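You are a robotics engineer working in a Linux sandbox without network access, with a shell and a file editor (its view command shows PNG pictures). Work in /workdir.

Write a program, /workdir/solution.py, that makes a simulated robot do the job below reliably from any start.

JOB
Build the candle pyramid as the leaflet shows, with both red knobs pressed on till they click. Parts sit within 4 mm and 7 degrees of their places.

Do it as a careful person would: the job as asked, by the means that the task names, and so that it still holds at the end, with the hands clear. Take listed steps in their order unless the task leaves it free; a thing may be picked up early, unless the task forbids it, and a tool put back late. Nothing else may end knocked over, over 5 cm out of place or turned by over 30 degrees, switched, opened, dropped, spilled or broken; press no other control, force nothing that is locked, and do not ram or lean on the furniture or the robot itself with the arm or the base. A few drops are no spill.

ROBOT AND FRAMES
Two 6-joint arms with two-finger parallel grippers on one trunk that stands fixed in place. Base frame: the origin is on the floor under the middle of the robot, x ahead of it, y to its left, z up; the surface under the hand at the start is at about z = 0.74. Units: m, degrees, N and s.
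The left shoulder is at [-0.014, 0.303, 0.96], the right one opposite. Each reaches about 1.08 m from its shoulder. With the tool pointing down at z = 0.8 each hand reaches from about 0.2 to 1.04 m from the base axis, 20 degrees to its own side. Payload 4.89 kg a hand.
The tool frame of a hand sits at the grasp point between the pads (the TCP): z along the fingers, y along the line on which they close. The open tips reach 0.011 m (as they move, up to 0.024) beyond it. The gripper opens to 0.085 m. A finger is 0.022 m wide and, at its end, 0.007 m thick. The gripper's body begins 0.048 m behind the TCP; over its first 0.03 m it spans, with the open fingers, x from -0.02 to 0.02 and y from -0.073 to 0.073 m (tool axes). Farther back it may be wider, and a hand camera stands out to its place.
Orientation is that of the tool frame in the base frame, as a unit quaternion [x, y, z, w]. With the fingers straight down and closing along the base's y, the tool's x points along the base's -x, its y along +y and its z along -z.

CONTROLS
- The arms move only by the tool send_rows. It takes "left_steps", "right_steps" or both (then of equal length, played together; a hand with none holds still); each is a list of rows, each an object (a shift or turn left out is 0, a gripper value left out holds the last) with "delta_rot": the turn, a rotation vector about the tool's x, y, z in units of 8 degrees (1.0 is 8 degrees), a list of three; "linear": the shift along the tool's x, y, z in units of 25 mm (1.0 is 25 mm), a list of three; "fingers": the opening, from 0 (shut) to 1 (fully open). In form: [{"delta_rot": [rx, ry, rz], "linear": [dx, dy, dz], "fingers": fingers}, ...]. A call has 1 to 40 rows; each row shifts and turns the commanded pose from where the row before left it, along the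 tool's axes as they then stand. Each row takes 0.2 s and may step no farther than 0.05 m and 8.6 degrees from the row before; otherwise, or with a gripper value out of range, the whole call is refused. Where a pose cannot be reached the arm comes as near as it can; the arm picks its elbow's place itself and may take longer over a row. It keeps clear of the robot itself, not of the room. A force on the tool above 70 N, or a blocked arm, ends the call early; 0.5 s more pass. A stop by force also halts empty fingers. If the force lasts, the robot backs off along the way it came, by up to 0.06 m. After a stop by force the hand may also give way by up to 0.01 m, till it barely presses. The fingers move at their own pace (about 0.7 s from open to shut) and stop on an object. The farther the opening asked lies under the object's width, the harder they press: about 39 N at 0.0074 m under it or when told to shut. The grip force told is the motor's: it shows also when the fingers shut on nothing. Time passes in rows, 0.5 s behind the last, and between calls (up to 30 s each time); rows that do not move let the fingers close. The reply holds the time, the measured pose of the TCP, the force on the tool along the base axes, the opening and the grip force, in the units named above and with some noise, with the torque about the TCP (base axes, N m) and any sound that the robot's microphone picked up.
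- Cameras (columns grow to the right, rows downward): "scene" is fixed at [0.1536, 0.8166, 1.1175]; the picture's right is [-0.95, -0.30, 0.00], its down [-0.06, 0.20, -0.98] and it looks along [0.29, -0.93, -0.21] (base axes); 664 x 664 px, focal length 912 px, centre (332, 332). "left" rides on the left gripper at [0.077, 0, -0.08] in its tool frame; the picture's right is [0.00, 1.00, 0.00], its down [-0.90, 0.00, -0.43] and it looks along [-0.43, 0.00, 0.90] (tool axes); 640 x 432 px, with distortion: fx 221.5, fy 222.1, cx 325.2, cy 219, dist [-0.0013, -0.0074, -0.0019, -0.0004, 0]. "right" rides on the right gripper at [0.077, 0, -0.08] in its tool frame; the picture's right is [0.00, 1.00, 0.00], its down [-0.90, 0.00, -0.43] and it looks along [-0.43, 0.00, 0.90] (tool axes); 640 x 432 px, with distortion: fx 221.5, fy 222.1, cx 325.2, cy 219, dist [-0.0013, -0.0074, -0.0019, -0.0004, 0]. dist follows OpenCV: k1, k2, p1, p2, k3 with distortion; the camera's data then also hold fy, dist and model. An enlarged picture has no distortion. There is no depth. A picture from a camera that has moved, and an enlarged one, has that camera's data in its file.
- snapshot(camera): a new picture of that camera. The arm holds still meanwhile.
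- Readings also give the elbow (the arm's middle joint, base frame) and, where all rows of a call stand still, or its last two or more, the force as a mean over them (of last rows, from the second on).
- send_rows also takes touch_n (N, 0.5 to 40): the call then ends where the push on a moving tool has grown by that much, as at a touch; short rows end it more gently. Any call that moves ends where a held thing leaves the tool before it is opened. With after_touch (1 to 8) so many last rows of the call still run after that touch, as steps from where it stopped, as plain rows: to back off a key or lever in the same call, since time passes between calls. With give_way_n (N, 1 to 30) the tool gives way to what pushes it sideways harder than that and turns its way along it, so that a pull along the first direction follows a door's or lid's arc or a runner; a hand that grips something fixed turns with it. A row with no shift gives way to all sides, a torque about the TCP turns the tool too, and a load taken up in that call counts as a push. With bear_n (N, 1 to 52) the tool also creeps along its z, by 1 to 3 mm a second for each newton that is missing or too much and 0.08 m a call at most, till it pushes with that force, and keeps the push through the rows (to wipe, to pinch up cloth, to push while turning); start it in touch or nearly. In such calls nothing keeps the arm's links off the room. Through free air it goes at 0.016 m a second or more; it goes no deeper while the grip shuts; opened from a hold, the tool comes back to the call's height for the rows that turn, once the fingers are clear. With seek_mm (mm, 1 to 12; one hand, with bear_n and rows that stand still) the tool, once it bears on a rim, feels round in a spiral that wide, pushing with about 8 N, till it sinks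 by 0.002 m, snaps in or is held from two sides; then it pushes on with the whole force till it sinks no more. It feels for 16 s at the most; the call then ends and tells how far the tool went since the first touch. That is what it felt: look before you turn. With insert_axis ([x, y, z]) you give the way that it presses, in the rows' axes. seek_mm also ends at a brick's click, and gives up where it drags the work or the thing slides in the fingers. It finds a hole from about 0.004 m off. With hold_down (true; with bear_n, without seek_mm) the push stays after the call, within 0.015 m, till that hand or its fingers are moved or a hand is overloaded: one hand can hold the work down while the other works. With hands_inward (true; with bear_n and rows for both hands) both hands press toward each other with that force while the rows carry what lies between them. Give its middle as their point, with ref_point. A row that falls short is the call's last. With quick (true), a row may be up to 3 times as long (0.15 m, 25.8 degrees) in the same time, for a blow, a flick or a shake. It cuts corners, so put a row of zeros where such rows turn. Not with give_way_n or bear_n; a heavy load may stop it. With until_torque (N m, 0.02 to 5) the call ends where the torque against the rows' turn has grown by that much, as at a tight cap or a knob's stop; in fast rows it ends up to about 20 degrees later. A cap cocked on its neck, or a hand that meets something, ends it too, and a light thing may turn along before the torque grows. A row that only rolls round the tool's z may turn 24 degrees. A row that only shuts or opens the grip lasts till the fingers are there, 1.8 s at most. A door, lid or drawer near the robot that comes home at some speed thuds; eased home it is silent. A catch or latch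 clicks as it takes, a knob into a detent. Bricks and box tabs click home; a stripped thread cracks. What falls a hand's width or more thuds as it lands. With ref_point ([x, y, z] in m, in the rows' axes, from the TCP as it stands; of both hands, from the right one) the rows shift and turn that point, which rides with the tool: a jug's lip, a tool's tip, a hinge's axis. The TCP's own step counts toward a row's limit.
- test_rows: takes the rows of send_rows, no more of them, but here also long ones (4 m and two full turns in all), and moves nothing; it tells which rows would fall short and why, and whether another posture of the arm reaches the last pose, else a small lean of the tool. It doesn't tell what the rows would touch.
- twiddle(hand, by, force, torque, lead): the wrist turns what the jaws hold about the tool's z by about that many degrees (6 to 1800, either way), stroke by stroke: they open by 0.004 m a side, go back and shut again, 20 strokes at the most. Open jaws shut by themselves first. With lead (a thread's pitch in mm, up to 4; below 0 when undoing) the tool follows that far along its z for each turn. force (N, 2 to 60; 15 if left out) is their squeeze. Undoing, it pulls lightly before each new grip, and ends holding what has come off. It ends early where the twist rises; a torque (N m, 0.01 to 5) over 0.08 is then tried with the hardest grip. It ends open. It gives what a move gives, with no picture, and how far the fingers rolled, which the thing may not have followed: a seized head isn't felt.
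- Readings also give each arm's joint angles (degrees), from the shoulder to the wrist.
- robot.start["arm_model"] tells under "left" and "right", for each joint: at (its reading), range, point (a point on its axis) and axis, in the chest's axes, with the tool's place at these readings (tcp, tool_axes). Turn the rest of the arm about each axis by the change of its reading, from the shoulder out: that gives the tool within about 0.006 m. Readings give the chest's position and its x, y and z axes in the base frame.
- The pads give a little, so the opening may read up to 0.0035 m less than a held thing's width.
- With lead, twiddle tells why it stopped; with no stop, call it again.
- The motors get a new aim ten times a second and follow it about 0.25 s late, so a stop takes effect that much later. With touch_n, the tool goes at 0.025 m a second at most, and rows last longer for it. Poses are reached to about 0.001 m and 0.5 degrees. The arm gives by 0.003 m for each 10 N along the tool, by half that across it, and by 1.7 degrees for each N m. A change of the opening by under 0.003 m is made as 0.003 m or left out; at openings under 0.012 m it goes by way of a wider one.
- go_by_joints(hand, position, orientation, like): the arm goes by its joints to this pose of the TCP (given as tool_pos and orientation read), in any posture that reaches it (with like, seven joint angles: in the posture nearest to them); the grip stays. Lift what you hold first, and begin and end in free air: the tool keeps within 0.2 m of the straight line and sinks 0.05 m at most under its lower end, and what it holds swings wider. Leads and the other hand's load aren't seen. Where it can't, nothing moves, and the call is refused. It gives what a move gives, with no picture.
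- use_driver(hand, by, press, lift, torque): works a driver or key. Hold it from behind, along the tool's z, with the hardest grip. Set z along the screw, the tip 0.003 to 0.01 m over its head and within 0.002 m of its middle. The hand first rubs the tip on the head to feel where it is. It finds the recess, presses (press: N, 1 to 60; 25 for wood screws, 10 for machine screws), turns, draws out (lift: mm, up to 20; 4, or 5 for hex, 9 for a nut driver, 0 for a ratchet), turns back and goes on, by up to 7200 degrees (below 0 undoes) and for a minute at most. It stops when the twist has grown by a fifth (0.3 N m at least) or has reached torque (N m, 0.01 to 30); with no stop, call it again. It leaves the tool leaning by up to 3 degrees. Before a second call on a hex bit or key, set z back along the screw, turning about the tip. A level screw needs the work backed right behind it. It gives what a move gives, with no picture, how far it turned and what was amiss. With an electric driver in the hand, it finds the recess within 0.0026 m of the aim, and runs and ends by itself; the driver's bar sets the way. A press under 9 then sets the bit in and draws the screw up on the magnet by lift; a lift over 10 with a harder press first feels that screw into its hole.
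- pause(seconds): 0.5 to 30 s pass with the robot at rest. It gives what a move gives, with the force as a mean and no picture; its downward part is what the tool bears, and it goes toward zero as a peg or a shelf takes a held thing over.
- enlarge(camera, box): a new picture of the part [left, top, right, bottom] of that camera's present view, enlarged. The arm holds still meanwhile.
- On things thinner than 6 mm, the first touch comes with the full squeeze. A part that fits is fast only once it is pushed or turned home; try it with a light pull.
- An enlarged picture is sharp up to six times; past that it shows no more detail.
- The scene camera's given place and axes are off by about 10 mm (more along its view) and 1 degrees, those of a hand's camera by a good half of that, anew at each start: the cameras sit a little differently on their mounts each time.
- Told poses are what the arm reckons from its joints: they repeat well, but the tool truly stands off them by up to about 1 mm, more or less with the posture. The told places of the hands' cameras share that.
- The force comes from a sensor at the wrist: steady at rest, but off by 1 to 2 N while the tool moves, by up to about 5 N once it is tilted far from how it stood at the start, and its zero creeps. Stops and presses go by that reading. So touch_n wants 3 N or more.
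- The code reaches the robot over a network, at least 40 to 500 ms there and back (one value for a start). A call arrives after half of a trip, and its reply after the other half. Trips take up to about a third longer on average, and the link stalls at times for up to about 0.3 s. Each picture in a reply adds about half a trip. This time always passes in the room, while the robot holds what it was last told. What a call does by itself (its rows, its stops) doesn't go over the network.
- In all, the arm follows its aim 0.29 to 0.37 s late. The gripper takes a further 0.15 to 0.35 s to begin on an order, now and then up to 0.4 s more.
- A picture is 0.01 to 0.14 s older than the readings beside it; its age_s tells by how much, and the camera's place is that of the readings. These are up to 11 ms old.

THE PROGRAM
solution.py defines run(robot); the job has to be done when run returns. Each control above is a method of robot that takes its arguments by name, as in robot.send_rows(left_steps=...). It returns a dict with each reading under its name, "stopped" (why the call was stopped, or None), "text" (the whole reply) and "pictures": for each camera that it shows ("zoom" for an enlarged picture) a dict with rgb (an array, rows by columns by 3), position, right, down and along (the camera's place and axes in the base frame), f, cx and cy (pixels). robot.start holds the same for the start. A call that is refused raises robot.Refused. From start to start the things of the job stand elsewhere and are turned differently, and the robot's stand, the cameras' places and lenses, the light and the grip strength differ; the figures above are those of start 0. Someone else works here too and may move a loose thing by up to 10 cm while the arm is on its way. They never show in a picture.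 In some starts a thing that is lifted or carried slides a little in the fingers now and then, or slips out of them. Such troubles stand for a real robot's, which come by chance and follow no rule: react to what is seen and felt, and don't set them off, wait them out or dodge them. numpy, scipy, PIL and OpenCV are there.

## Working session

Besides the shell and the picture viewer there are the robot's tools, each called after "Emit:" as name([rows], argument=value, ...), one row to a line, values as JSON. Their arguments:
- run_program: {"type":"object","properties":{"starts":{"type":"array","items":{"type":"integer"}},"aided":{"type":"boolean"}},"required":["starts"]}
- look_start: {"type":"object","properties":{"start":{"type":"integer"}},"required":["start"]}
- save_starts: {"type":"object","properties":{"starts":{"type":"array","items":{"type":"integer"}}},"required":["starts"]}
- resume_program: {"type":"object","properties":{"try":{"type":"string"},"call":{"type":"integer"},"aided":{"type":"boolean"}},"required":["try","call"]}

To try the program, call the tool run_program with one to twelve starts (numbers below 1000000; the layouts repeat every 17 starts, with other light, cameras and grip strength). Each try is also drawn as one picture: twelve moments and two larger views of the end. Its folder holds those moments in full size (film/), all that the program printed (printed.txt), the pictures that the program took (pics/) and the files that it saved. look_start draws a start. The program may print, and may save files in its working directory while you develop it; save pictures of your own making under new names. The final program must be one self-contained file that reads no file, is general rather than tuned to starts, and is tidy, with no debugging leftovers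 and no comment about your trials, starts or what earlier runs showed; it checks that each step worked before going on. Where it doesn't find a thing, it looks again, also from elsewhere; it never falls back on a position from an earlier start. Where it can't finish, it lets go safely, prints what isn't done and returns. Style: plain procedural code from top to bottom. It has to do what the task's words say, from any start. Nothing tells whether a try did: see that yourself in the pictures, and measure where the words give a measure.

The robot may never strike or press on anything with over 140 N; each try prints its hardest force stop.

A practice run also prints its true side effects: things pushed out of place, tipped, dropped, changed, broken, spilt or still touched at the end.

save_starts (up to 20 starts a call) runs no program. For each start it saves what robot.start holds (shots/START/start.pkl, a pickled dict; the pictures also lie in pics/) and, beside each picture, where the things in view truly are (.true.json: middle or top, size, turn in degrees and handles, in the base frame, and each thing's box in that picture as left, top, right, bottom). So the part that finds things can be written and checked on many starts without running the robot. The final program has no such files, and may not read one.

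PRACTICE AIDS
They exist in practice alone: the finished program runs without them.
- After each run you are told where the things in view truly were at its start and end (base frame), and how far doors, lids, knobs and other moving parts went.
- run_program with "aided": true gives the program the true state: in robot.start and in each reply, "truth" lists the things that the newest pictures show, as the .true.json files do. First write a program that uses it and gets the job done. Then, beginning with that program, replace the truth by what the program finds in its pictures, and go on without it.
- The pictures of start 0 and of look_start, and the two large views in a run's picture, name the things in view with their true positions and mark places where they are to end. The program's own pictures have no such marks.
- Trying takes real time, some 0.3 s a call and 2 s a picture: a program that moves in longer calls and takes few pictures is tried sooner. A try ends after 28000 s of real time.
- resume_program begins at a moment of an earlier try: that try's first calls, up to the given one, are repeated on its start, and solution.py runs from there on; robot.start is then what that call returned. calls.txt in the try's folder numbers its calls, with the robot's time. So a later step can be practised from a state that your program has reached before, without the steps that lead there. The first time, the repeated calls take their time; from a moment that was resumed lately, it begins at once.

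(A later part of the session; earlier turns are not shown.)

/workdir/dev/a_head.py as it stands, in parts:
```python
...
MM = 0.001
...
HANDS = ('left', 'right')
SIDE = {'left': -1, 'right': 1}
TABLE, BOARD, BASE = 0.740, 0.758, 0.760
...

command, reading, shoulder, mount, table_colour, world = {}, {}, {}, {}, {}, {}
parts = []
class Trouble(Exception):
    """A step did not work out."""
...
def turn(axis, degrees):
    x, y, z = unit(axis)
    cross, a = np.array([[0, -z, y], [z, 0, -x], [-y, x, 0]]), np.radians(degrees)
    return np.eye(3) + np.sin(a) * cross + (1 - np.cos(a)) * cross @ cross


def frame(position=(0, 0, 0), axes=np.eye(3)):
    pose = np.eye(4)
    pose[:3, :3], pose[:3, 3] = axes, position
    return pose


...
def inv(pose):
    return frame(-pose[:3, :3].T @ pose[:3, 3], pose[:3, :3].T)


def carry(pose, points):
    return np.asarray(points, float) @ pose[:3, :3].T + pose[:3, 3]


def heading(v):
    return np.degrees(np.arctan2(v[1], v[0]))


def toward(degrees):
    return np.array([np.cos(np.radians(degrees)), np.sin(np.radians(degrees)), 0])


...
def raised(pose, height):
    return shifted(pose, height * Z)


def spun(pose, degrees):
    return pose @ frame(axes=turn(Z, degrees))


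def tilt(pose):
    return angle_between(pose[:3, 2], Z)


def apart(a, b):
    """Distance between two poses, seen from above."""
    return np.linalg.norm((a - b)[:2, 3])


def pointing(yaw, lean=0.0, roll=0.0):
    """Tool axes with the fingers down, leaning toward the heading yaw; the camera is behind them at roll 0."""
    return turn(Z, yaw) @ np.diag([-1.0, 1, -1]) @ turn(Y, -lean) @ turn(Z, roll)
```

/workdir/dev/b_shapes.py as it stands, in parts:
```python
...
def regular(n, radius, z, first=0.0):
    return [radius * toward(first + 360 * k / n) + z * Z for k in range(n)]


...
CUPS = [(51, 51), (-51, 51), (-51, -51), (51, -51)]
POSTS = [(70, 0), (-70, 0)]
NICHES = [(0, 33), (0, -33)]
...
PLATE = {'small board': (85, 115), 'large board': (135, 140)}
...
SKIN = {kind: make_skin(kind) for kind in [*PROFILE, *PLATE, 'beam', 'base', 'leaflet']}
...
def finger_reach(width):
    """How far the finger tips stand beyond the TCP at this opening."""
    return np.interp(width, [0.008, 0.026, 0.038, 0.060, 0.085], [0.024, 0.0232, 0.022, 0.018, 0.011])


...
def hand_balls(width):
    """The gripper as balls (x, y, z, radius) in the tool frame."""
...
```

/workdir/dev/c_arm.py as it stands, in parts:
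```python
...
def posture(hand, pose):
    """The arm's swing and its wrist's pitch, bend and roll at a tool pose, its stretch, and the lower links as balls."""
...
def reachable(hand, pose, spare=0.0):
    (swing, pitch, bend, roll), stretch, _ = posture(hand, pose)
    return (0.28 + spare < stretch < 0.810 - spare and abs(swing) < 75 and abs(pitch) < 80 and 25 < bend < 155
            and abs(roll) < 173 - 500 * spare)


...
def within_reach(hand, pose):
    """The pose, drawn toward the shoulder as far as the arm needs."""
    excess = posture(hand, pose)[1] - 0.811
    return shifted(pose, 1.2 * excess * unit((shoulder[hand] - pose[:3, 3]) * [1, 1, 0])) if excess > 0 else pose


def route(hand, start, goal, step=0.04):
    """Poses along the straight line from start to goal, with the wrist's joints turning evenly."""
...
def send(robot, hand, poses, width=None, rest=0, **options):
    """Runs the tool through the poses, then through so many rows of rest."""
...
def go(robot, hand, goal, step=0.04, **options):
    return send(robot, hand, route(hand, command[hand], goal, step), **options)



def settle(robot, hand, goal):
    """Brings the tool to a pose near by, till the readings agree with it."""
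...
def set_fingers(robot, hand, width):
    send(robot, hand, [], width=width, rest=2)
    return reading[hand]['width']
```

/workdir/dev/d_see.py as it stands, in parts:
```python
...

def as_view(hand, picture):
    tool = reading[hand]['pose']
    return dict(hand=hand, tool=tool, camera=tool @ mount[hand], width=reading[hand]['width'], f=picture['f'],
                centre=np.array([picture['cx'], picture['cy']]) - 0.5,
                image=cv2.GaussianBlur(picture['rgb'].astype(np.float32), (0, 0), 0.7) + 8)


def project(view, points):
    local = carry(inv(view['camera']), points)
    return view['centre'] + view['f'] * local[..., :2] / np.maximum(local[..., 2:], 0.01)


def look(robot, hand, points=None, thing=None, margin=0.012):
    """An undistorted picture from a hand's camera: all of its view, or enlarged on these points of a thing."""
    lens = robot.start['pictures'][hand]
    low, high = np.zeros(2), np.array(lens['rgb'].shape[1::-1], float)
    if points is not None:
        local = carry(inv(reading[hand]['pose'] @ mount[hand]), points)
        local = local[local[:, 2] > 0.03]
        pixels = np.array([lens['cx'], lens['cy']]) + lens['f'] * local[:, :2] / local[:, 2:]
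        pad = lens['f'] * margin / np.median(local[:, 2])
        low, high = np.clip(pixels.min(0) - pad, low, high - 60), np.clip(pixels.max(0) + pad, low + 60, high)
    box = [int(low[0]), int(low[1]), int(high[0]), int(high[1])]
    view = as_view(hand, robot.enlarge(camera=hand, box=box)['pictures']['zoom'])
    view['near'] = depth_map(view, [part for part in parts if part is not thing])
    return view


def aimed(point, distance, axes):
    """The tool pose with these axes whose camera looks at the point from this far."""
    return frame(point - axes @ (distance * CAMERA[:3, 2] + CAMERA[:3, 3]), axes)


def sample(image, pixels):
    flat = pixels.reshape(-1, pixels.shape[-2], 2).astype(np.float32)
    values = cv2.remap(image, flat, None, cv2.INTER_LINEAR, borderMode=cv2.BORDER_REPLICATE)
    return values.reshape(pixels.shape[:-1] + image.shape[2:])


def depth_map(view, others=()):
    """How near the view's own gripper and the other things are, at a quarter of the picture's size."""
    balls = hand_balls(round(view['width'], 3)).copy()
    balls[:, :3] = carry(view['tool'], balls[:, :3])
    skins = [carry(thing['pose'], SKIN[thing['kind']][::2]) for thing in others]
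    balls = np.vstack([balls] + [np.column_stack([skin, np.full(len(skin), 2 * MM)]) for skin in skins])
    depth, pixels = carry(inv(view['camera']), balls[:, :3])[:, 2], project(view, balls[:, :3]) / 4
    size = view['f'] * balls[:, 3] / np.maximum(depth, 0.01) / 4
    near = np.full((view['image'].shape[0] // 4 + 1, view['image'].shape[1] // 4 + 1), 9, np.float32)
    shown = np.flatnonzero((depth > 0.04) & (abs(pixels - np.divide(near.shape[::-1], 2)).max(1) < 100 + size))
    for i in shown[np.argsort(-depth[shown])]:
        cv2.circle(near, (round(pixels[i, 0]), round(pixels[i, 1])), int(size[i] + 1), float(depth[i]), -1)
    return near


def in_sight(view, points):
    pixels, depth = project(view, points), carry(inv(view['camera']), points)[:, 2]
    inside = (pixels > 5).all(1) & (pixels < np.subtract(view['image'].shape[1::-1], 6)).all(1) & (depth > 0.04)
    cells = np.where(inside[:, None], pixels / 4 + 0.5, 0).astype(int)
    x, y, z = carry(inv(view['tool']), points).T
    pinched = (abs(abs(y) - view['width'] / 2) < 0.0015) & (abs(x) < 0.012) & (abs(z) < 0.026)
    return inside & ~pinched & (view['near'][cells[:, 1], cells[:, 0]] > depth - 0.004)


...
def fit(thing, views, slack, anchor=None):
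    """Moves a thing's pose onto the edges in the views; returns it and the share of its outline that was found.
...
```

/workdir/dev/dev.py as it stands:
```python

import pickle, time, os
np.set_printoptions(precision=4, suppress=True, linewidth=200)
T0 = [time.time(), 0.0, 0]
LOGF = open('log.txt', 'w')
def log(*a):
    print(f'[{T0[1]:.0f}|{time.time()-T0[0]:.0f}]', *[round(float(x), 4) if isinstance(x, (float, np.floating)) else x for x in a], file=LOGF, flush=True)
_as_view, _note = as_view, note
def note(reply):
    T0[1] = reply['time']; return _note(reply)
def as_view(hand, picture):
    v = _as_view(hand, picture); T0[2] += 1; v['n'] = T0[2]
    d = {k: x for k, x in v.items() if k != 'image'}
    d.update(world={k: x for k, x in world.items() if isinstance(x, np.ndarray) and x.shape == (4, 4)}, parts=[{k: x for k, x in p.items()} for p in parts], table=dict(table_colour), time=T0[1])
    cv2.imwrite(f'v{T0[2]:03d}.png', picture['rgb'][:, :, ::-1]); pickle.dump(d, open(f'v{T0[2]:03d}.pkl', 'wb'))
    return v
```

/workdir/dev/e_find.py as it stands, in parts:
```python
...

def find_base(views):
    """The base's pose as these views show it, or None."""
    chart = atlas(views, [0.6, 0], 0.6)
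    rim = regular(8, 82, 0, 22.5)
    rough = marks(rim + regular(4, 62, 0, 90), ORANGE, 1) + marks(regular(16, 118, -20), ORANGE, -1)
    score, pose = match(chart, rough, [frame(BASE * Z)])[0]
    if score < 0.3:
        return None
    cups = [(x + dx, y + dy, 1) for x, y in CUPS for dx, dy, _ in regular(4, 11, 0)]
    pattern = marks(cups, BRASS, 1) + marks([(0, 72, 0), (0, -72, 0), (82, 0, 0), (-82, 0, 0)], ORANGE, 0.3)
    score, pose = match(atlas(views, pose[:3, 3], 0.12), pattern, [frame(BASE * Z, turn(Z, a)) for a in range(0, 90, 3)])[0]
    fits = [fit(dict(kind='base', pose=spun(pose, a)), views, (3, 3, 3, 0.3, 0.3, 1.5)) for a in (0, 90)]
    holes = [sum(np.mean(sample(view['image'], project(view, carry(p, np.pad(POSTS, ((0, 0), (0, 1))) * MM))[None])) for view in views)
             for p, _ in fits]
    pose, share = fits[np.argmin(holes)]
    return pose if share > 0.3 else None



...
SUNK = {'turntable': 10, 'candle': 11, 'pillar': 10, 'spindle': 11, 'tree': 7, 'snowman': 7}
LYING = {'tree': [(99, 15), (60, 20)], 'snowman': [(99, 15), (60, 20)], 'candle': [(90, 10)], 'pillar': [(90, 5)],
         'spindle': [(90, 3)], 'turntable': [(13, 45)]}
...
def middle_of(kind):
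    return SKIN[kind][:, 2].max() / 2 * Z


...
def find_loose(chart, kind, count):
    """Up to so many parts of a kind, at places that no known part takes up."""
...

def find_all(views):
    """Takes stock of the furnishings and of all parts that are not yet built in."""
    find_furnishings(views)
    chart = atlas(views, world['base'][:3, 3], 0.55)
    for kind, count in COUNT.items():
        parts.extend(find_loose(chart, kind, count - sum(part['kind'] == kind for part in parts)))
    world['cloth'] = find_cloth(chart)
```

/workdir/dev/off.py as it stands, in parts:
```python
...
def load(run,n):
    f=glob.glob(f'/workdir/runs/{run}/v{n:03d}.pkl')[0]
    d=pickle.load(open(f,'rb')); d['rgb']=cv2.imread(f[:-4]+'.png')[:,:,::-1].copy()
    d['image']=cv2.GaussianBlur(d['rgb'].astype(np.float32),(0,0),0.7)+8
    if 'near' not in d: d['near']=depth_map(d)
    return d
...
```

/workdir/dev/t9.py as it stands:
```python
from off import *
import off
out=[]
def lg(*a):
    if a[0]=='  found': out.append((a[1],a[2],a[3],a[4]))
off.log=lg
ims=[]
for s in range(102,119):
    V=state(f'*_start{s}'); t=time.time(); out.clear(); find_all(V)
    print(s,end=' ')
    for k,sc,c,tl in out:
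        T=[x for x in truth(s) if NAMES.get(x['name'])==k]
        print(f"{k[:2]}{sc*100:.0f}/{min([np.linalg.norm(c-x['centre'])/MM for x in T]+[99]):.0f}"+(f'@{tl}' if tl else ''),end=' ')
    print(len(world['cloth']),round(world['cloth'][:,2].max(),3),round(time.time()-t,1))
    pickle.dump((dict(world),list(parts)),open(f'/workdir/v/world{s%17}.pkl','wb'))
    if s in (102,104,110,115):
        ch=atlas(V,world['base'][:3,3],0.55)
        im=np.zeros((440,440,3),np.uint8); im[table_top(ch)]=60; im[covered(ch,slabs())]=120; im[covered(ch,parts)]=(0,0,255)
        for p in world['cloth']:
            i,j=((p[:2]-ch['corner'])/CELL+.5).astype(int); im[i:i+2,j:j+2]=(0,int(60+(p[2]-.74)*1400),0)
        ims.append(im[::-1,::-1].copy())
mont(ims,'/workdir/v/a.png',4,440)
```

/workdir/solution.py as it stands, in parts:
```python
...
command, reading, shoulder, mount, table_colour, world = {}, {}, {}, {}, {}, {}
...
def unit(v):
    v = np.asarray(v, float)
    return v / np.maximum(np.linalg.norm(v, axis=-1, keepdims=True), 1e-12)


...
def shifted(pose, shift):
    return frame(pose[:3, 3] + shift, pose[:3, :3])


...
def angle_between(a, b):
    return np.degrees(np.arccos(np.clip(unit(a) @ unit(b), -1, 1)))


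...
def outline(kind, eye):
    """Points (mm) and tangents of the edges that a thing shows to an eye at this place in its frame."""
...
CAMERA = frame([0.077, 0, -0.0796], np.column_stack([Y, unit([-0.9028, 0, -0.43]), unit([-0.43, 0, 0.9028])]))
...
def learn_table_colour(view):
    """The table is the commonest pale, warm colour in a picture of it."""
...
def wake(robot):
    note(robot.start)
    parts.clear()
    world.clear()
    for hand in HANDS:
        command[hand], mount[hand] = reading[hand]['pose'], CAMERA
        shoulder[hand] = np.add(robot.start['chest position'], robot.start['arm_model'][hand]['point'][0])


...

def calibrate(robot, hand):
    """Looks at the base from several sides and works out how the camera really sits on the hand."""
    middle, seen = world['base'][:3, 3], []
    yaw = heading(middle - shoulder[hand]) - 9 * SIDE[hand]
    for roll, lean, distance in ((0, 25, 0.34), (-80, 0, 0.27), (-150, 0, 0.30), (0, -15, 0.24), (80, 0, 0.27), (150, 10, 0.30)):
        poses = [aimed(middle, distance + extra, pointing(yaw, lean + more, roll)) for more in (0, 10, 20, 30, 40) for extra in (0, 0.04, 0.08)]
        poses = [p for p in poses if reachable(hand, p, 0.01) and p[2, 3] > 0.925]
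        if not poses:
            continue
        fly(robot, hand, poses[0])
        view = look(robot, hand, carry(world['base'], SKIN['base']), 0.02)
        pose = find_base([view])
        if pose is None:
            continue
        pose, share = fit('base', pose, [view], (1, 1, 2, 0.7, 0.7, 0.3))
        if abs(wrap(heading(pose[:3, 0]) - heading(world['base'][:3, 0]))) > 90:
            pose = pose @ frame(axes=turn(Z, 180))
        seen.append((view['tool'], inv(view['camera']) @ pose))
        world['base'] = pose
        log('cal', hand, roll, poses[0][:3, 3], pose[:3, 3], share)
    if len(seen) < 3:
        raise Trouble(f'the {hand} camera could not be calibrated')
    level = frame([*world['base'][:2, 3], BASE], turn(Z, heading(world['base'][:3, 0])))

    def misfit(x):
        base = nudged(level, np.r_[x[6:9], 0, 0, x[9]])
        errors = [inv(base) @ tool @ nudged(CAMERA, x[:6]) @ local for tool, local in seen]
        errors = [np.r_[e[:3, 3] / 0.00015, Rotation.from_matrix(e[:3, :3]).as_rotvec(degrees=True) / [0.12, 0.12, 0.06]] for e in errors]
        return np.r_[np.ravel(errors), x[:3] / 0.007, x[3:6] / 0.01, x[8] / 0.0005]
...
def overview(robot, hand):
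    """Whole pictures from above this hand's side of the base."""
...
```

View /workdir/v/a.png

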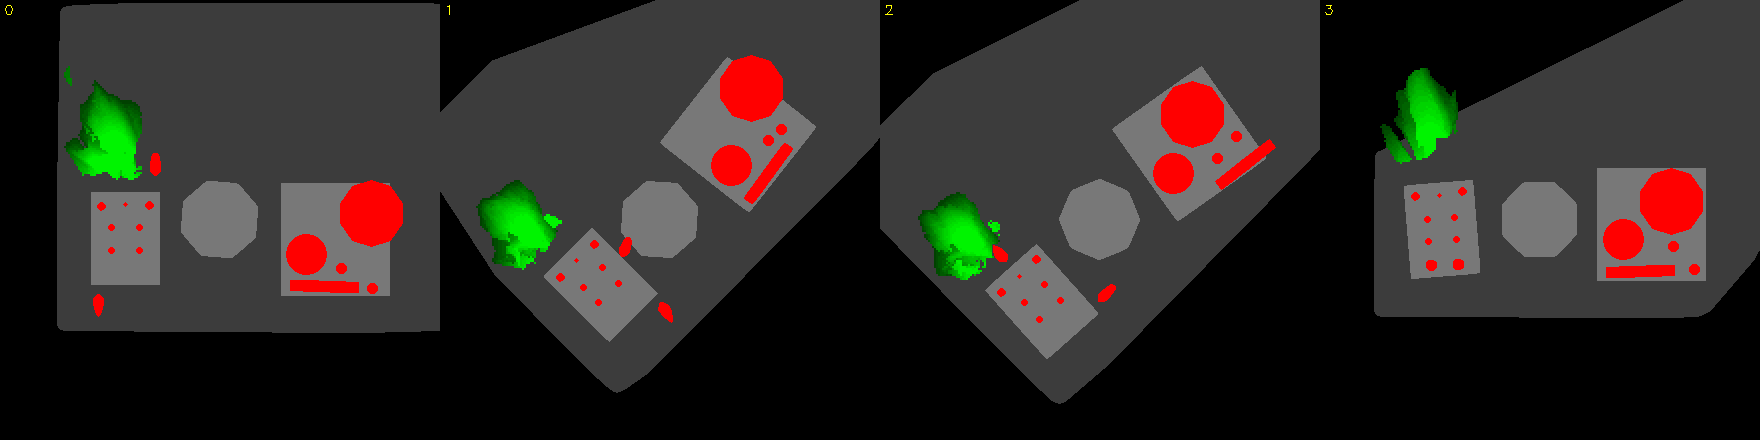

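```bash
cd /workdir/dev; python3 - <<'E'
s=open('d_see.py').read()
a=s.index('def as_view'); b=s.index('def project')
s=s[:a]+'''def as_view(hand, picture):
    tool = reading[hand]['pose']
    return dict(hand=hand, tool=tool, camera=tool @ mount[hand], width=reading[hand]['width'], f=picture['f'],
                centre=np.array([picture['cx'], picture['cy']]) - 0.5, size=np.array(picture['rgb'].shape[1::-1]),
                image=cv2.GaussianBlur(picture['rgb'].astype(np.float32), (0, 0), 0.7) + 8)


'''+s[b:]
a=s.index('def look('); b=s.index('def aimed')
s=s[:a]+'''def box_round(hand, tool, points, margin):
    """The corners of the part of a hand camera's picture that shows these points."""
    local, size = carry(inv(tool @ mount[hand]), points), lens[hand]['size']
    depth = np.maximum(local[:, 2:], 0.03)
    pixels, pad = lens[hand]['centre'] + lens[hand]['f'] * local[:, :2] / depth, lens[hand]['f'] * margin / np.median(depth)
    low = np.clip(pixels.min(0) - pad, 0, size - 60)
    return low, np.clip(pixels.max(0) + pad, low + 60, size)


def look(robot, hand, points=None, thing=None, margin=0.012):
    """An undistorted picture from a hand's camera: all of its view, or enlarged on these points of a thing."""
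    box = ((0, 0), lens[hand]['size']) if points is None else box_round(hand, reading[hand]['pose'], points, margin)
    view = as_view(hand, robot.enlarge(camera=hand, box=np.ravel(box).astype(int).tolist())['pictures']['zoom'])
    view['near'] = depth_map(view, [part for part in parts if part is not thing])
    return view


def foreseen(hand, tool, points, thing):
    """The share of a thing's points that the camera would see with the tool at this pose."""
    low, high = box_round(hand, tool, points, 0.01)
    view = dict(tool=tool, camera=tool @ mount[hand], width=reading[hand]['width'], f=3 * lens[hand]['f'],
                centre=3 * (lens[hand]['centre'] - low), size=np.int32(3 * (high - low)))
    others = [dict(part, pose=tool @ part['grip']) if part.get('hand') == hand else part for part in parts if part is not thing]
    view['near'] = depth_map(view, others)
    return in_sight(view, points).mean()


'''+s[b:]
s=s.replace("np.full((view['image'].shape[0] // 4 + 1, view['image'].shape[1] // 4 + 1), 9, np.float32)","np.full(view['size'][::-1] // 4 + 1, 9, np.float32)")
s=s.replace("(abs(pixels - np.divide(near.shape[::-1], 2)).max(1) < 100 + size)","(abs(pixels - view['size'] / 8) < view['size'] / 8 + size[:, None]).all(1)")
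s=s.replace("(pixels < np.subtract(view['image'].shape[1::-1], 6)).all(1)","(pixels < view['size'] - 6).all(1)")
open('d_see.py','w').write(s)

s=open('a_head.py').read()
s=s.replace("command, reading, shoulder, mount, table_colour, world = {}, {}, {}, {}, {}, {}","command, reading, shoulder, lens, mount, table_colour, world = {}, {}, {}, {}, {}, {}, {}")
open('a_head.py','w').write(s)
s=open('off.py').read()
s=s.replace("    if 'near' not in d","    d['size']=np.array(d['rgb'].shape[1::-1])\n    if 'near' not in d")
s+="for _h in HANDS: lens[_h]=dict(f=221.5,centre=np.array([325.,219]),size=np.array([640,432])); command[_h]=frame([.4,-.6*SIDE[_h],1.06],pointing(0)); reading[_h]=dict(pose=command[_h],width=.085)\n"
open('off.py','w').write(s)

s=open('e_find.py').read()
s=s.replace('''def find_all(views):''','''def refit(part, views, slack):
    """A part's pose from views of it, and the share of its outline found; it may be some slack (mm) off."""
    kind, pose = part['kind'], part['pose']
    if tilt(pose) > 8:
        return fit(part, views, (slack, slack, slack, 3 * slack, 3 * slack, 0), pose @ frame(middle_of(kind)))
    starts, spin = [pose], 3 if kind in PERIOD else 0
    if kind == 'wheel':
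        starts = [spun(pose, a) for a in (0, 9, 18, 27)]
    if kind == 'turntable':
        pose = fit(part, views, (slack, slack, 0.7, 0.5, 0.5, 5))[0]
        starts = [min((spun(pose, a) for a in range(0, 180, 2)), key=lambda p: brightness(views, p, NICHES, 19))]
    fits = [fit(dict(part, pose=start), views, (slack, slack, 0.7, 1, 1, spin)) for start in starts]
    return max(fits, key=lambda result: result[1])


def find_all(views):''')
s=s.replace("""        parts.extend(find_loose(chart, kind, count - sum(part['kind'] == kind for part in parts)))
""","""        for part in find_loose(chart, kind, count - sum(part['kind'] == kind for part in parts)):
            if tilt(part['pose']) < 8:
                part['pose'] = refit(part, views, 2.5)[0]
            parts.append(part)
""")
s=s.replace("""    holes = [sum(np.mean(sample(view['image'], project(view, carry(p, np.pad(POSTS, ((0, 0), (0, 1))) * MM))[None])) for view in views)
             for p, _ in fits]
    pose, share = fits[np.argmin(holes)]
""","""    pose, share = min(fits, key=lambda result: brightness(views, result[0], POSTS, 0))
""")
s=s.replace('''def find_base(views):''','''def brightness(views, pose, holes, z):
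    """How bright the views are where a thing at this pose has its holes."""
    points = carry(pose, np.array([(x + dx, y + dy, z) for x, y in holes for dx, dy, _ in regular(4, 1.5, 0)]) * MM)
    seen = np.vstack([sample(view['image'], project(view, points)[None])[0, in_sight(view, points)] for view in views])
    return seen.mean() if len(seen) else np.inf


def find_base(views):''')
s=s.replace("LYING = {","PERIOD = {'turntable': 180, 'beam': 180, 'wheel': 36}\nLYING = {")
open('e_find.py','w').write(s)
E
git init -q 2>/dev/null; mv f_start.py g_start.py
cat > f_plan.py <<'E'


# ---------------------------------------------------------------- routes and grasps

# For each kind: where along its axis it is gripped (from, best, to), its width there, how far the finger tips
# pass that point, and the height on the part under which the tips must not go (all mm).
GRIP = {'tree': (15, 17, 19, 26, 8, 6), 'snowman': (16, 18, 20, 25, 8, 6), 'candle': (35, 45, 53, 14, 12, 20),
        'pillar': (89, 98, 106, 18, 12, 20), 'spindle': (100, 118, 132, 8, 15, 30), 'turntable': (25, 30, 35, 22, 8, 20.5),
        'wheel': (27, 32, 36, 18, 7.5, 23), 'knob': (9, 9, 9, 24, 6.5, 1.5), 'beam': (6, 6, 9, 24, 4, 1.5)}


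def held(hand):
    return next((part for part in parts if part.get('hand') == hand), None)


def obstacles(without=None, cloth=False):
    things = [dict(kind=kind, pose=world[kind]) for kind in ('base', 'leaflet', *PLATE) if kind in world]
    things += [part for part in parts if part is not without and not part.get('hand')]
    points = [carry(thing['pose'], SKIN[thing['kind']]) for thing in things]
    return cKDTree(np.vstack(points + [world['cloth']] * (cloth and 'cloth' in world)))


def laden_balls(hand, width):
    """The gripper, and what it holds, as balls in the tool frame."""
    balls, part = hand_balls(round(width, 3)), held(hand)
    if part:
        points = carry(part['grip'], SKIN[part['kind']][::7])
        balls = np.vstack([balls, np.column_stack([points, np.full(len(points), MM)])])
    return balls


def gaps(hand, pose, balls, tree):
    """How far each of the balls, and of the arm's lower links, is from the table and the things on it."""
    links = posture(hand, pose)[2]
    centres, radii = np.vstack([carry(pose, balls[:, :3]), links[:, :3]]), np.r_[balls[:, 3], links[:, 3]]
    distance = np.minimum(centres[:, 2] - TABLE, radii + 0.02)
    for group, bound in ((radii < 0.012, 0.032), (radii >= 0.012, 0.08)):
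        distance[group] = np.minimum(distance[group], tree.query(centres[group], distance_upper_bound=bound)[0])
    return distance - radii


def fly(robot, hand, goal, width=None):
    """Goes to a pose by the lowest way that is clear of everything."""
    start, tree = command[hand], obstacles(cloth=True)
    balls = laden_balls(hand, max(reading[hand]['width'], width or 0))
    ends = min(gaps(hand, pose, balls, tree).min() for pose in (start, goal))
    lowest, best = max(start[2, 3], goal[2, 3]), (-1, None)
    for rise in (None, 0, 0.02, 0.04, 0.07, 0.1, 0.14, 0.19):
        over = [within_reach(hand, raised(pose, lowest + (rise or 0) - pose[2, 3])) for pose in (start, goal)]
        across = (start, goal) if rise is None else over
        gap = min(gaps(hand, pose, balls, tree).min() for pose in [across[0], *route(hand, *across, 0.012)])
        if gap > best[0] + 0.001:
            best = gap, [start, *across, goal]
        if gap > (0.014 if rise is not None or ends < 0.007 else min(0.014, ends - 0.001)):
            break
    if best[0] < 0.002:
        raise Trouble(f'the {hand} hand has no clear way')
    legs = [route(hand, a, b) + [b] for a, b in zip(best[1], best[1][1:]) if not np.allclose(a, b, atol=1e-5)]
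    reply = send(robot, hand, sum(legs, []), width=width, rest=1)
    if reply['stopped']:
        raise Trouble(f"the {hand} arm was stopped: {reply['stopped']}")


def parking(hand):
    swing = np.clip(heading(world['base'][:3, 3] - shoulder[hand]) - 65 * SIDE[hand], -55, 30)
    return frame([*(shoulder[hand] + 0.42 * toward(swing))[:2], 1.06], pointing(swing))


def park(robot, hand):
    if apart(command[hand], parking(hand)) > 0.03:
        fly(robot, hand, parking(hand))


def make_room(robot, hand):
    """Parks the other arm."""
    park(robot, HANDS[hand == 'left'])


def opening(kind):
    return (GRIP[kind][3] + 12) * MM


def plain_grip(kind, slant):
    """A part's pose in the tool, when the tool is so many degrees off its axis (above zero, with the camera high)."""
    _, place, _, width, bite, lowest = GRIP[kind]
    axes = turn(Y, 180 - slant)
    corner = place - bite * abs(axes[2, 2]) - 11 * abs(axes[0, 2])
    return frame((finger_reach(width * MM) - bite * MM) * Z, axes) @ frame(-(place + max(0, lowest - corner)) * MM * Z)


def firmness(kind, grip):
    """How far (mm) inside the pads' edges they touch the part."""
    low, _, high, width, _, _ = GRIP[kind]
    x, _, z = carry(grip, np.linspace(low, high, 15)[:, None] * MM * Z).T / MM
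    return np.minimum(11 - abs(x), finger_reach(width * MM) / MM - z).max()


def risk(hand, pose, kind, rise, tree, cloth):
    """A rating of the way straight down to a pose with the fingers a little open; infinite where it cannot be gone."""
    if not (reachable(hand, pose) and reachable(hand, raised(pose, rise), 0.002)):
        return np.inf
    balls = hand_balls(round(opening(kind), 3))
    (_, pitch, _, roll), stretch, links = posture(hand, pose)
    needed = np.where(np.r_[balls[:, 3], links[:, 3]] > 0.0045, 0.005, 0.0007)
    total = 25 * max(0, stretch - 0.77) + 0.01 * max(0, abs(roll) - 130)
    for height in np.arange(0, rise, 0.012):
        gap = gaps(hand, raised(pose, height), balls, tree) - needed
        if gap.min() < 0:
            return np.inf
        total += 0.03 * (np.maximum(0, 1 - gap / 0.01) ** 2).sum()
    if cloth.n:
        total += 0.05 * (cloth.query(carry(pose, balls[:, :3]), distance_upper_bound=0.045)[0] < balls[:, 3] + 0.004).sum()
    return total


def rise_for(kind, pose, tool):
    """How far the tool has to rise for the finger tips to be well over a part."""
    tips = carry(tool, hand_balls(round(opening(kind), 3))[:, :3])[:, 2].min()
    return max(0.03, carry(pose, SKIN[kind])[:, 2].max() + 0.012 - tips)


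def choose_grasp(part, seat, depth):
    """The best way to take a part so that it can be put straight into its seat: hand, grip, and both tool poses."""
    kind, pose, best = part['kind'], part['pose'], dict(cost=np.inf)
    tree, cloth = obstacles(part), cKDTree(world['cloth'])
    tips = hand_balls(GRIP[kind][3] * MM)
    tips = np.vstack([balls[balls[:, 2] > 0.012] for balls in (tips, hand_balls(round(opening(kind), 3)))])
    upright = tilt(pose) < 30
    if upright:
        slants = [0] + [sign * a for a in (8, 15, 22, 29, 36, 43) for sign in (-1, 1)]
        spins = np.arange(0, 360, 180 if kind == 'beam' else 15)
    else:
        slants = [sign * a for a in (45, 52, 38, 60, 30, 68, 20, 76, 10, 84, 0) for sign in (-1, 1)]
        spins = heading(pose[2, :3]) + np.array([0, 12, -12, 25, -25, 180, 192, 168, 205, 155])
    for slant, hand in itertools.product(slants, HANDS):
        rough = 0.03 * abs(slant) + 0.3 * (apart(command[hand], parking(hand)) < 0.03)
        places = {}
        for spin in spins:
            tool = spun(pose, spin) @ inv(plain_grip(kind, slant))
            if rough > best['cost'] or tool[2, 2] > -0.4 or not reachable(hand, tool):
                continue
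            for _ in range(5):
                tool = raised(tool, max(0, 0.0013 - gaps(hand, tool, tips, tree).min()))
            grip, rise = inv(tool) @ spun(pose, spin), rise_for(kind, pose, tool)
            firm = firmness(kind, grip)
            cost = rough + 0.25 * max(0, 6.5 - firm) ** 2 + 0.002 * posture_change(hand, tool)
            if firm > 2 and cost < best['cost']:
                cost += risk(hand, tool, kind, rise, tree, cloth)
            if firm <= 2 or cost >= best['cost']:
                continue
            for turned in (spin + np.arange(0, 360, PERIOD[kind])) % 360 if kind in PERIOD else np.arange(0, 360, 15):
                key = (round(turned), *np.round(grip[:3, 3], 3))
                if key not in places:
                    place = spun(seat, turned) @ inv(grip)
                    short = 0.003 if kind in ('tree', 'snowman') else 0.001
                    places[key] = place, risk(hand, raised(place, short), kind, max(rise_for(kind, seat, place), depth + 0.015), tree, cloth)
                if cost + places[key][1] < best['cost']:
                    best = dict(cost=cost + places[key][1], hand=hand, grip=grip, pick=tool, rise=rise, place=places[key][0],
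                                spin=spin, turned=turned, slant=slant, firm=firm)
    return best if 'hand' in best else None


def posture_change(hand, pose):
    return abs(posture(hand, pose)[0] - posture(hand, command[hand])[0])[1:].sum()
E
cat > t11.py <<'E'
from off import *
import off
SEATS={'turntable':[((0,0,-7.8),10)],'tree':[((0,33,4.2),7)],'snowman':[((0,-33,4.2),7)],'candle':[((x,y,-10),11) for x,y in CUPS],'pillar':[((x,y,-10),10) for x,y in POSTS],'spindle':[((0,0,12),19)],'beam':[((0,0,100),52)],'knob':[((x,y,112),10) for x,y in POSTS],'wheel':[((0,0,140),12)]}
for s in map(int,sys.argv[1:]):
    w,P=pickle.load(open(f'/workdir/v/world{s}.pkl','rb')); world.clear(); world.update(w); parts[:]=P
    if world['base'][:3,1]@world['base'][:3,3]<0: world['base']=spun(world['base'],180)
    for h in HANDS: command[h]=parking(h)
    t=time.time(); print(s,end=': ')
    for kind,seats in SEATS.items():
        for off_,d in seats:
            part=[p for p in parts if p['kind']==kind and not p.get('placed')][0]
            seat=world['base']@frame(np.array(off_)*MM)
            g=choose_grasp(part,seat,d*MM)
            print(kind[:2],'NONE' if g is None else f"{g['hand'][0]}{g['slant']}/{g['cost']:.1f}"+(f"/f{g['firm']:.1f}" if g['firm']<5.5 else ''),end=' | ')
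            part.update(pose=seat,placed=True)
    print(round(time.time()-t,1),flush=True)
E
python3 t9.py | cut -c1-10 >/dev/null; (python3 t11.py 0 1 2 3 4 5 6 7 8 > o1.txt &) ; python3 t11.py 9 10 11 12 13 14 15 16 > o2.txt; sleep 15; cat o1.txt o2.txt
```

```text
0: tu r8/0.6 | tr l-38/2.1 | sn r-52/2.8 | ca r0/0.4 | ca r0/0.3 | ca r0/0.4 | ca l0/0.3 | pi r0/0.3 | pi l0/0.3 | sp r0/0.3 | be r22/3.2/f3.7 | kn r0/0.6 | kn r8/0.9 | wh r0/0.3 | 4.5
1: tu r0/0.3 | tr r0/0.8 | sn r0/0.6 | ca r0/0.3 | ca r0/0.3 | ca r0/0.3 | ca l0/0.3 | pi l0/0.3 | pi l0/0.3 | sp r0/0.3 | be r0/0.8 | kn r0/0.7 | kn r0/0.6 | wh r-15/0.8 | 5.6
2: tu r0/0.3 | tr l-38/2.0 | sn l-38/2.9/f4.4 | ca r0/0.3 | ca r0/0.3 | ca r0/0.3 | ca r0/0.3 | pi l0/0.3 | pi l0/0.3 | sp r0/0.3 | be r0/0.7 | kn r-8/0.9 | kn r0/0.8 | wh r-36/1.7 | 4.9
3: tu r0/0.3 | tr l-38/2.4/f5.2 | sn r0/0.6 | ca l0/0.5 | ca r0/0.3 | ca r0/0.3 | ca r0/0.3 | pi l0/0.3 | pi l0/0.3 | sp r0/0.3 | be r0/0.8 | kn r0/0.7 | kn r0/0.7 | wh r-8/0.7 | 4.7
4: tu r0/0.3 | tr r-38/2.0 | sn r-38/2.3 | ca r0/0.3 | ca l0/0.3 | ca r0/0.4 | ca r0/0.4 | pi r0/0.3 | pi r0/0.3 | sp r0/0.3 | be r15/1.8/f4.8 | kn r0/0.6 | kn r0/0.7 | wh r0/0.3 | 4.7
5: tu l0/0.3 | tr l-38/2.0 | sn l-38/2.1 | ca l0/0.4 | ca l0/0.4 | ca l0/0.3 | ca r0/0.3 | pi l0/0.3 | pi l0/0.3 | sp l0/0.3 | be l0/0.6 | kn r0/0.6 | kn r0/0.7 | wh l-15/0.8 | 3.9
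6: tu r0/0.3 | tr NONE | sn l-52/2.3 | ca r0/0.3 | ca r0/0.3 | ca r0/0.3 | ca l0/0.3 | pi l0/0.3 | pi l0/0.3 | sp r0/0.3 | be r0/0.8 | kn r0/0.6 | kn r0/0.6 | wh r-22/1.0 | 4.4
7: tu r0/0.3 | tr l-38/2.1 | sn r-38/2.3 | ca r0/0.3 | ca l0/0.3 | ca r0/0.3 | ca l0/0.3 | pi l0/0.3 | pi l0/0.3 | sp l0/0.3 | be r0/0.8 | kn r0/0.6 | kn r-8/1.1 | wh r-15/1.0 | 4.4
8: tu r0/0.3 | tr r-60/2.9 | sn l-38/1.9 | ca r0/0.3 | ca r0/0.3 | ca r0/0.3 | ca l0/0.3 | pi l0/0.3 | pi l0/0.3 | sp r0/0.3 | be r0/0.8 | kn r0/0.6 | kn r0/0.7 | wh r-8/0.6 | 4.7
9: tu r0/0.3 | tr l-45/3.4/f4.3 | sn r0/0.6 | ca l0/0.3 | ca r0/0.3 | ca r0/0.3 | ca r0/0.3 | pi l0/0.3 | pi l0/0.3 | sp r0/0.3 | be r0/0.8 | kn r0/0.7 | kn r0/0.7 | wh r-22/1.0 | 4.7
10: tu r0/0.3 | tr l-38/2.0 | sn l-45/2.7/f5.0 | ca l0/0.3 | ca r0/0.3 | ca r0/0.3 | ca l0/0.3 | pi l0/0.3 | pi l0/0.3 | sp l0/0.3 | be r0/0.8 | kn r0/0.5 | kn r0/0.7 | wh r-15/0.9 | 3.8
11: tu r0/0.3 | tr r-38/2.0 | sn l-38/2.0 | ca r0/0.3 | ca l0/0.4 | ca r0/0.3 | ca l0/0.3 | pi l0/0.3 | pi l0/0.3 | sp r0/0.3 | be r0/0.8 | kn r0/0.6 | kn r-15/1.8/f4.9 | wh r-36/1.5 | 4.2
12: tu r0/0.3 | tr l-38/2.0 | sn l-38/2.0 | ca r0/0.3 | ca r0/0.4 | ca l0/0.3 | ca r0/0.3 | pi l0/0.3 | pi l0/0.3 | sp r0/0.3 | be r0/0.8 | kn r0/0.6 | kn r0/0.6 | wh r-8/0.6 | 4.5
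13: tu r8/0.6 | tr r0/0.8 | sn r0/0.6 | ca r0/0.3 | ca r0/0.4 | ca r0/0.4 | ca l0/0.3 | pi r0/0.3 | pi r0/0.3 | sp r0/0.3 | be r22/3.2/f3.7 | kn r0/0.6 | kn r0/0.6 | wh r0/0.3 | 5.6
14: tu l0/0.3 | tr r0/0.8 | sn l-38/2.1 | ca l0/0.3 | ca l0/0.4 | ca l0/0.4 | ca l0/0.3 | pi l0/0.3 | pi l0/0.3 | sp l0/0.3 | be r0/0.8 | kn r0/0.5 | kn r-8/1.0 | wh r-36/1.5 | 4.3
15: tu r0/0.3 | tr r-45/2.2 | sn l-38/2.0 | ca r0/0.3 | ca r0/0.3 | ca l0/0.3 | ca r0/0.3 | pi l0/0.3 | pi l0/0.3 | sp l0/0.3 | be r0/0.8 | kn r0/0.6 | kn r0/0.7 | wh r0/0.4 | 4.1
16: tu r0/0.3 | tr l-52/2.3 | sn r-38/1.9 | ca r0/0.3 | ca r0/0.3 | ca r0/0.3 | ca l0/0.3 | pi l0/0.3 | pi l0/0.3 | sp r0/0.3 | be r0/0.8 | kn r0/0.6 | kn r0/0.6 | wh r-8/0.6 | 4.6
```

```bash
cd /workdir/dev; sed -i 's/0.28 + spare < stretch/0.17 + spare < stretch/' c_arm.py
python3 - <<'E'
s=open('g_start.py').read()
a=s.index('def fly'); b=s.index('def calibrate')
s=s[:a]+s[b:]
s=s.replace("""        shoulder[hand] = np.add""","""        picture = robot.start['pictures'][hand]
        lens[hand] = dict(f=picture['f'], centre=np.array([picture['cx'], picture['cy']]), size=np.array(picture['rgb'].shape[1::-1]))
        table_colour[hand] = np.float32([4.93, 0.10, 0.14])
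        shoulder[hand] = np.add""")
s=s.replace("look(robot, hand, carry(world['base'], SKIN['base']), 0.02)","look(robot, hand, carry(world['base'], SKIN['base']), margin=0.03)")
s=s.replace("fit('base', pose, [view], (1, 1, 2, 0.7, 0.7, 0.3))","fit(dict(kind='base', pose=pose), [view], (1, 1, 2, 0.7, 0.7, 0.3))")
s=s.replace("pose = pose @ frame(axes=turn(Z, 180))","pose = spun(pose, 180)")
s=s.replace("        world['base'] = pose\n","        world['base'] = pose\n        learn_table_colour(hand, [view])\n")
s+='''

def get_ready(robot):
    """Finds the base, calibrates both cameras on it, and takes stock of the table."""
    wake(robot)
    found = [pose for pose in (find_base([look(robot, hand)]) for hand in HANDS) if pose is not None]
    if not found:
        raise Trouble('the base was not found')
    world['base'], views = found[0], []
    for hand in ('right', 'left'):
        make_room(robot, hand)
        calibrate(robot, hand)
        seen = overview(robot, hand)
        log('overview', hand, [v['n'] for v in seen])
        learn_table_colour(hand, seen)
        views += seen
    find_all(views)
'''
open('g_start.py','w').write(s)
E
cat > h_work.py <<'E'


# ---------------------------------------------------------------- measuring from close by

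def look_round(robot, hand, near, thing, focus, margin=0.012):
    """Two enlarged pictures of these points of a thing, from either side of a tool pose."""
    tree, balls = obstacles(cloth=True), laden_balls(hand, reading[hand]['width'])
    across = unit(near[:3, 1] * [1, 1, 0])
    ahead, views = np.cross(Z, across), []
    for side in (1, -1):
        best = -1, None
        for forth, aside, up in itertools.product((0, 0.05, -0.05, 0.11, -0.11), (0.04, 0.015), (0, 0.04, 0.09)):
            shift = forth * ahead + side * aside * across + up * Z
            tool = within_reach(hand, shifted(near, shift))
            steepness = 90 - angle_between((tool @ CAMERA)[:3, 3] - focus.mean(0), Z)
            rating = min(steepness, 45) / 60 + 4 * aside - 1.5 * np.linalg.norm(shift)
            if rating + 1 > best[0] and reachable(hand, tool, -0.003) and gaps(hand, tool, balls, tree).min() > 0.008:
                best = max(best, (rating + foreseen(hand, tool, focus, thing), tool), key=lambda option: option[0])
        if best[1] is not None:
            fly(robot, hand, best[1])
            views.append(look(robot, hand, focus, thing, margin))
    return views


def bare_points(part, low=-1.0):
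    """Some points of a part's surface that are not down in a hole, from a height along its axis upward."""
    points = carry(part['pose'], SKIN[part['kind']][SKIN[part['kind']][:, 2] > low][::5])
    return points[points[:, 2] > part.get('floor', 0)]


def inspect(robot, hand, near, part, slack):
    """Looks at a part from two sides and updates its pose; tells whether it is there."""
    views = look_round(robot, hand, near, part, bare_points(part), 0.008 + 2 * slack * MM)
    pose, share = refit(part, views, slack)
    log('  inspect', part['kind'], [v['n'] for v in views], 'share', share, 'moved', (pose - part['pose'])[:3, 3] / MM, 'at', pose[:3, 3], 'tilt', tilt(pose))
    if share > 0.4:
        part['pose'] = pose
    return share > 0.4


def move_base(pose):
    for part in parts:
        if 'seat' in part:
            part['pose'] = pose @ inv(world['base']) @ part['pose']
    world['base'] = pose


def built(kind):
    return [part for part in parts if part['kind'] == kind and 'seat' in part]


def measure_base(robot, hand, near, spot):
    base = dict(kind='base', pose=world['base'])
    points = carry(base['pose'], outline('base', 1000 * Z)[:, :3] * MM)
    views = look_round(robot, hand, near, base, points[np.linalg.norm(points - spot, axis=1) < (0.11 if apart(frame(spot), base['pose']) < 0.03 else 0.07)])
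    pose, share = fit(base, views, (2, 2, 1, 0.15, 0.15, 1))
    log('  base', [v['n'] for v in views], 'share', share, 'moved', (pose - base['pose'])[:3, 3] / MM, heading(pose[:3, 0]) - heading(base['pose'][:3, 0]), tilt(pose))
    if share < 0.5:
        raise Trouble('the base is not where it was')
    move_base(pose)


def measure_top(robot, hand, near, rod):
    """The middle of the upper end of a pillar or the spindle."""
    top = 2 * middle_of(rod['kind'])
    views = look_round(robot, hand, near, rod, bare_points(rod, top[2] - 0.045))
    lean = 2 if rod['kind'] == 'spindle' else 0.7
    pose, share = fit(rod, views, (0.5, 0.5, 0.7, lean, lean, 0))
    log('  top', rod['kind'], [v['n'] for v in views], 'share', share, 'moved', (carry(pose, top) - carry(rod['pose'], top)) / MM, 'tilt', tilt(pose))
    if share < 0.3:
        raise Trouble(f"the {rod['kind']} is not where it was")
    rod['pose'] = pose
    return carry(pose, top)


def measure_grip(robot, hand, part):
    """Looks how the part lies in the fingers."""
    kind = part['kind']
    views = [look(robot, hand, carry(part['pose'], SKIN[kind]), part)]
    anchor = part['pose'] @ frame(GRIP[kind][1] * MM * Z)
    spin = 3 if kind in ('turntable', 'wheel') else 0.3 if kind == 'beam' else 0
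    loose = fit(part, views, (3, 0.4, 3, 0.5, 6, spin), anchor)
    tight = fit(part, views, (0.4, 0.4, 0.7, 0.5, 1, spin), anchor)
    pose, share = tight if tight[1] > loose[1] - 0.08 else loose
    for name, (p, s) in (('loose', loose), ('tight', tight)):
        d = inv(part['pose']) @ p
        log('  grip', name, views[0]['n'], 'share', s, 'foot', d[:3, 3] / MM, 'turn', Rotation.from_matrix(d[:3, :3]).as_rotvec(degrees=True))
    if share > 0.35:
        part.update(pose=pose, grip=inv(reading[hand]['pose']) @ pose)


# ---------------------------------------------------------------- taking and placing

def pick(robot, part, plan):
    """Comes down round a part, grips it and lifts it."""
    hand, kind = plan['hand'], part['kind']
    above = raised(plan['pick'], plan['rise'])
    fly(robot, hand, above, width=opening(kind))
    reply = go(robot, hand, plan['pick'], step=0.005, rest=1, touch_n=6)
    log('  down', reply['stopped'], (reading[hand]['pose'] - plan['pick'])[:3, 3] / MM, reading[hand]['force'])
    short = (reading[hand]['pose'] - plan['pick'])[2, 3]
    if short < 0.003:
        settle(robot, hand, raised(plan['pick'], short + 0.0005 if reply['stopped'] else 0))
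        slip = carry(inv(reading[hand]['pose']), plan['pick'][:3, 3]) * [1, 0, 1]
        width = set_fingers(robot, hand, 0)
        log('  shut', width, reading[hand]['force'], (reading[hand]['pose'] - plan['pick'])[:3, 3] / MM)
        if abs(width - GRIP[kind][3] * MM) < 0.003:
            part.update(hand=hand, grip=shifted(plan['grip'], slip), floor=0, came_from=spun(part['pose'], plan['spin']))
            part.pop('seat', None)
            reply = go(robot, hand, above, step=0.008)
            if reply['stopped']:
                raise Trouble(f"the {kind} did not come up: {reply['stopped']}")
            return
        set_fingers(robot, hand, opening(kind))
    go(robot, hand, above, step=0.01)
    raise Trouble(f'the fingers did not get round the {kind}')


def lower(robot, part, seat, depth, force=8):
    """Brings the held part down into a seat so deep; tells how far short of it it ended."""
    hand, goal = part['hand'], seat @ inv(part['grip'])
    go(robot, hand, raised(goal, max(depth + 0.003, (command[hand] - goal)[2, 3])), step=0.02)
    settle(robot, hand, raised(goal, depth + 0.003))
    reply = go(robot, hand, raised(goal, -0.004), step=0.002, rest=2, touch_n=force)
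    log('  lower', (part['pose'] - seat)[:3, 3] / MM, reading[hand]['force'], reply['stopped'], [l for l in reply['text'].split('\n') if 'ound' in l or 'click' in l])
    return (part['pose'] - seat)[2, 3]


def insert(robot, part, seat, depth):
    """Puts the held part into its seat, feeling round for the hole if it lands on the rim."""
    hand = part['hand']
    across = unit(command[hand][:3, 1] * [1, 1, 0])
    ahead = np.cross(Z, across)
    for forth, aside in ((0, 0), (1.3, 0), (-1.3, 0), (0, 1.3), (0, -1.3), (2.6, 0), (-2.6, 0)):
        if lower(robot, part, shifted(seat, (forth * ahead + aside * across) * MM), depth) < depth - 0.0035:
            return
        go(robot, hand, raised(command[hand], 0.005))
    raise Trouble(f"the {part['kind']} does not go in")


def let_go(robot, part):
    """Opens the fingers and draws them up clear of the part."""
    hand, kind = part.pop('hand'), part['kind']
    set_fingers(robot, hand, opening(kind))
    go(robot, hand, within_reach(hand, raised(command[hand], rise_for(kind, part['pose'], command[hand]))), step=0.01)


# The leaflet's steps. Each seat: the part, what it goes into or onto, its place there, and how deep it goes (mm).
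STEPS = [[('turntable', 'base', (0, 0, -7.8), 10)],
         [('tree', 'turntable', (0, 33, 12), 7), ('snowman', 'turntable', (0, -33, 12), 7)],
         [('candle', 'base', (x, y, -10), 11.4) for x, y in CUPS],
         [('pillar', 'base', (x, y, -10), 10) for x, y in POSTS],
         [('spindle', 'turntable', (0, 0, 20), 19)],
         [('beam', 'base', (0, 0, 100), 22)],
         [('knob', 'base', (x, y, 112), 10) for x, y in POSTS],
         [('wheel', 'base', (0, 0, 138), 14)]]


def pose_of(seat):
    _, host, place, _ = seat
    pose = world['base'] if host == 'base' else built(host)[0]['pose']
    return frame(carry(pose, np.multiply(place, MM)), turn(Z, heading(pose[:3, 0])))


def nearest(things, pose):
    return min(things, key=lambda thing: apart(thing['pose'], pose))


def place(robot, part, seat, plan):
    """Carries the held part to its seat, measures both, and puts it in."""
    hand, (kind, host, _, depth) = part['hand'], seat
    depth, target = depth * MM, pose_of(seat)
    over = raised(plan['place'], depth + (0.05 if kind == 'beam' else 0.02))
    fly(robot, hand, within_reach(hand, over))
    if host == 'turntable':
        if not inspect(robot, hand, over, built(host)[0], 1.5):
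            raise Trouble('the turntable is not where it was')
        target = pose_of(seat)
    elif kind in ('knob', 'wheel'):
        rod = nearest(built('pillar') + built('spindle'), target)
        target = frame(measure_top(robot, hand, over, rod) - depth * Z, target[:3, :3])
    else:
        measure_base(robot, hand, over, target[:3, 3] + depth * Z)
        target = pose_of(seat)
    if kind == 'beam':
        top = measure_top(robot, hand, over, built('spindle')[0])
    fly(robot, hand, within_reach(hand, over))
    measure_grip(robot, hand, part)
    target = spun(target, plan['turned'])
    if kind == 'beam':
        insert(robot, part, frame(top - 0.010 * Z, target[:3, :3]), 0.010)
    insert(robot, part, target, depth)
    if kind == 'knob':
        for force in (20, 40):
            reply = go(robot, hand, raised(command[hand], -0.016), step=0.001, rest=2, touch_n=force)
            log('  press', (part['pose'] - target)[:3, 3] / MM, reply['text'], list(reply))
            if 'click' in reply['text']:
                break
    let_go(robot, part)
    part.update(seat=seat, pose=target, floor=target[2, 3] + (depth if kind in SUNK else 0))
    inspect(robot, hand, command[hand], part, 2)
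    log('  seated', kind, carry(inv(world['base']), part['pose'][:3, 3]) / MM, heading(part['pose'][:3, 0]) - heading(world['base'][:3, 0]))


def loose(kind):
    return [part for part in parts if part['kind'] == kind and 'seat' not in part]


def build_one(robot, seats):
    """Takes the part that is easiest to get for one of these seats and puts it in."""
    options = [(choose_grasp(part, pose_of(seat), seat[3] * MM), part, seat) for seat in seats[:2] for part in loose(seat[0])]
    options = [option for option in options if option[0]]
    if not options:
        raise Trouble(f'no {seats[0][0]} was found that can be taken')
    plan, part, seat = min(options, key=lambda option: option[0]['cost'])
    for _ in range(3):
        hand, before = plan['hand'], plan['pick']
        log(part['kind'], seat[2], {k: plan[k] for k in ('hand', 'slant', 'firm', 'cost')})
        make_room(robot, hand)
        over = within_reach(hand, raised(plan['pick'], plan['rise'] + 0.01))
        if abs(reading[hand]['width'] - 0.06) > 0.01:
            set_fingers(robot, hand, 0.06)
        if not inspect(robot, hand, over, part, 4):
            raise Trouble(f"the {part['kind']} is not where it was")
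        plan = choose_grasp(part, pose_of(seat), seat[3] * MM)
        if not plan:
            raise Trouble(f"the {part['kind']} cannot be taken")
        if plan['hand'] == hand:
            break
    log(' take', {k: plan[k] for k in ('hand', 'slant', 'firm', 'cost')})
    make_room(robot, plan['hand'])
    pick(robot, part, plan)
    place(robot, part, seat, plan)


def run(robot):
    try:
        get_ready(robot)
        for step in STEPS:
            for _ in step:
                build_one(robot, [seat for seat in step if all(part.get('seat') != seat for part in parts)])
        for hand in HANDS:
            park(robot, hand)
    except Trouble as trouble:
        log('TROUBLE', trouble)
        print(trouble)
E
cat > build.sh <<'E'
#!/bin/bash
cd /workdir/dev
cat [a-k]_*.py dev.py $@ > ../solution.py
python3 -m py_compile ../solution.py && wc -l ../solution.py
E
python3 - <<'E'
s=open('/workdir/dev/dev.py').read()
s=s[:s.index('_as_view, _note')]+'''_look, _note = look, note
def note(reply):
    T0[1] = reply['time']; return _note(reply)
def look(robot, hand, points=None, thing=None, margin=0.012):
    class R:
        def enlarge(self, **k):
            self.r = robot.enlarge(**k); return self.r
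    r = R(); v = _look(r, hand, points, thing, margin); T0[2] += 1; v['n'] = T0[2]
    d = {k: x for k, x in v.items() if k != 'image'}
    d.update(world={k: x for k, x in world.items() if k != 'cloth'}, parts=[dict(p) for p in parts], table=dict(table_colour), time=T0[1], thing=thing and dict(thing), mounts=dict(mount))
    cv2.imwrite(f'v{T0[2]:03d}.png', r.r['pictures']['zoom']['rgb'][:, :, ::-1]); pickle.dump(d, open(f'v{T0[2]:03d}.pkl', 'wb'))
    return v
'''
s=s.replace("precision=4","precision=3").replace("round(float(x), 4)","round(float(x), 3)")
open('/workdir/dev/dev.py','w').write(s)
E
./build.sh
```

```text
1307 ../solution.py
```

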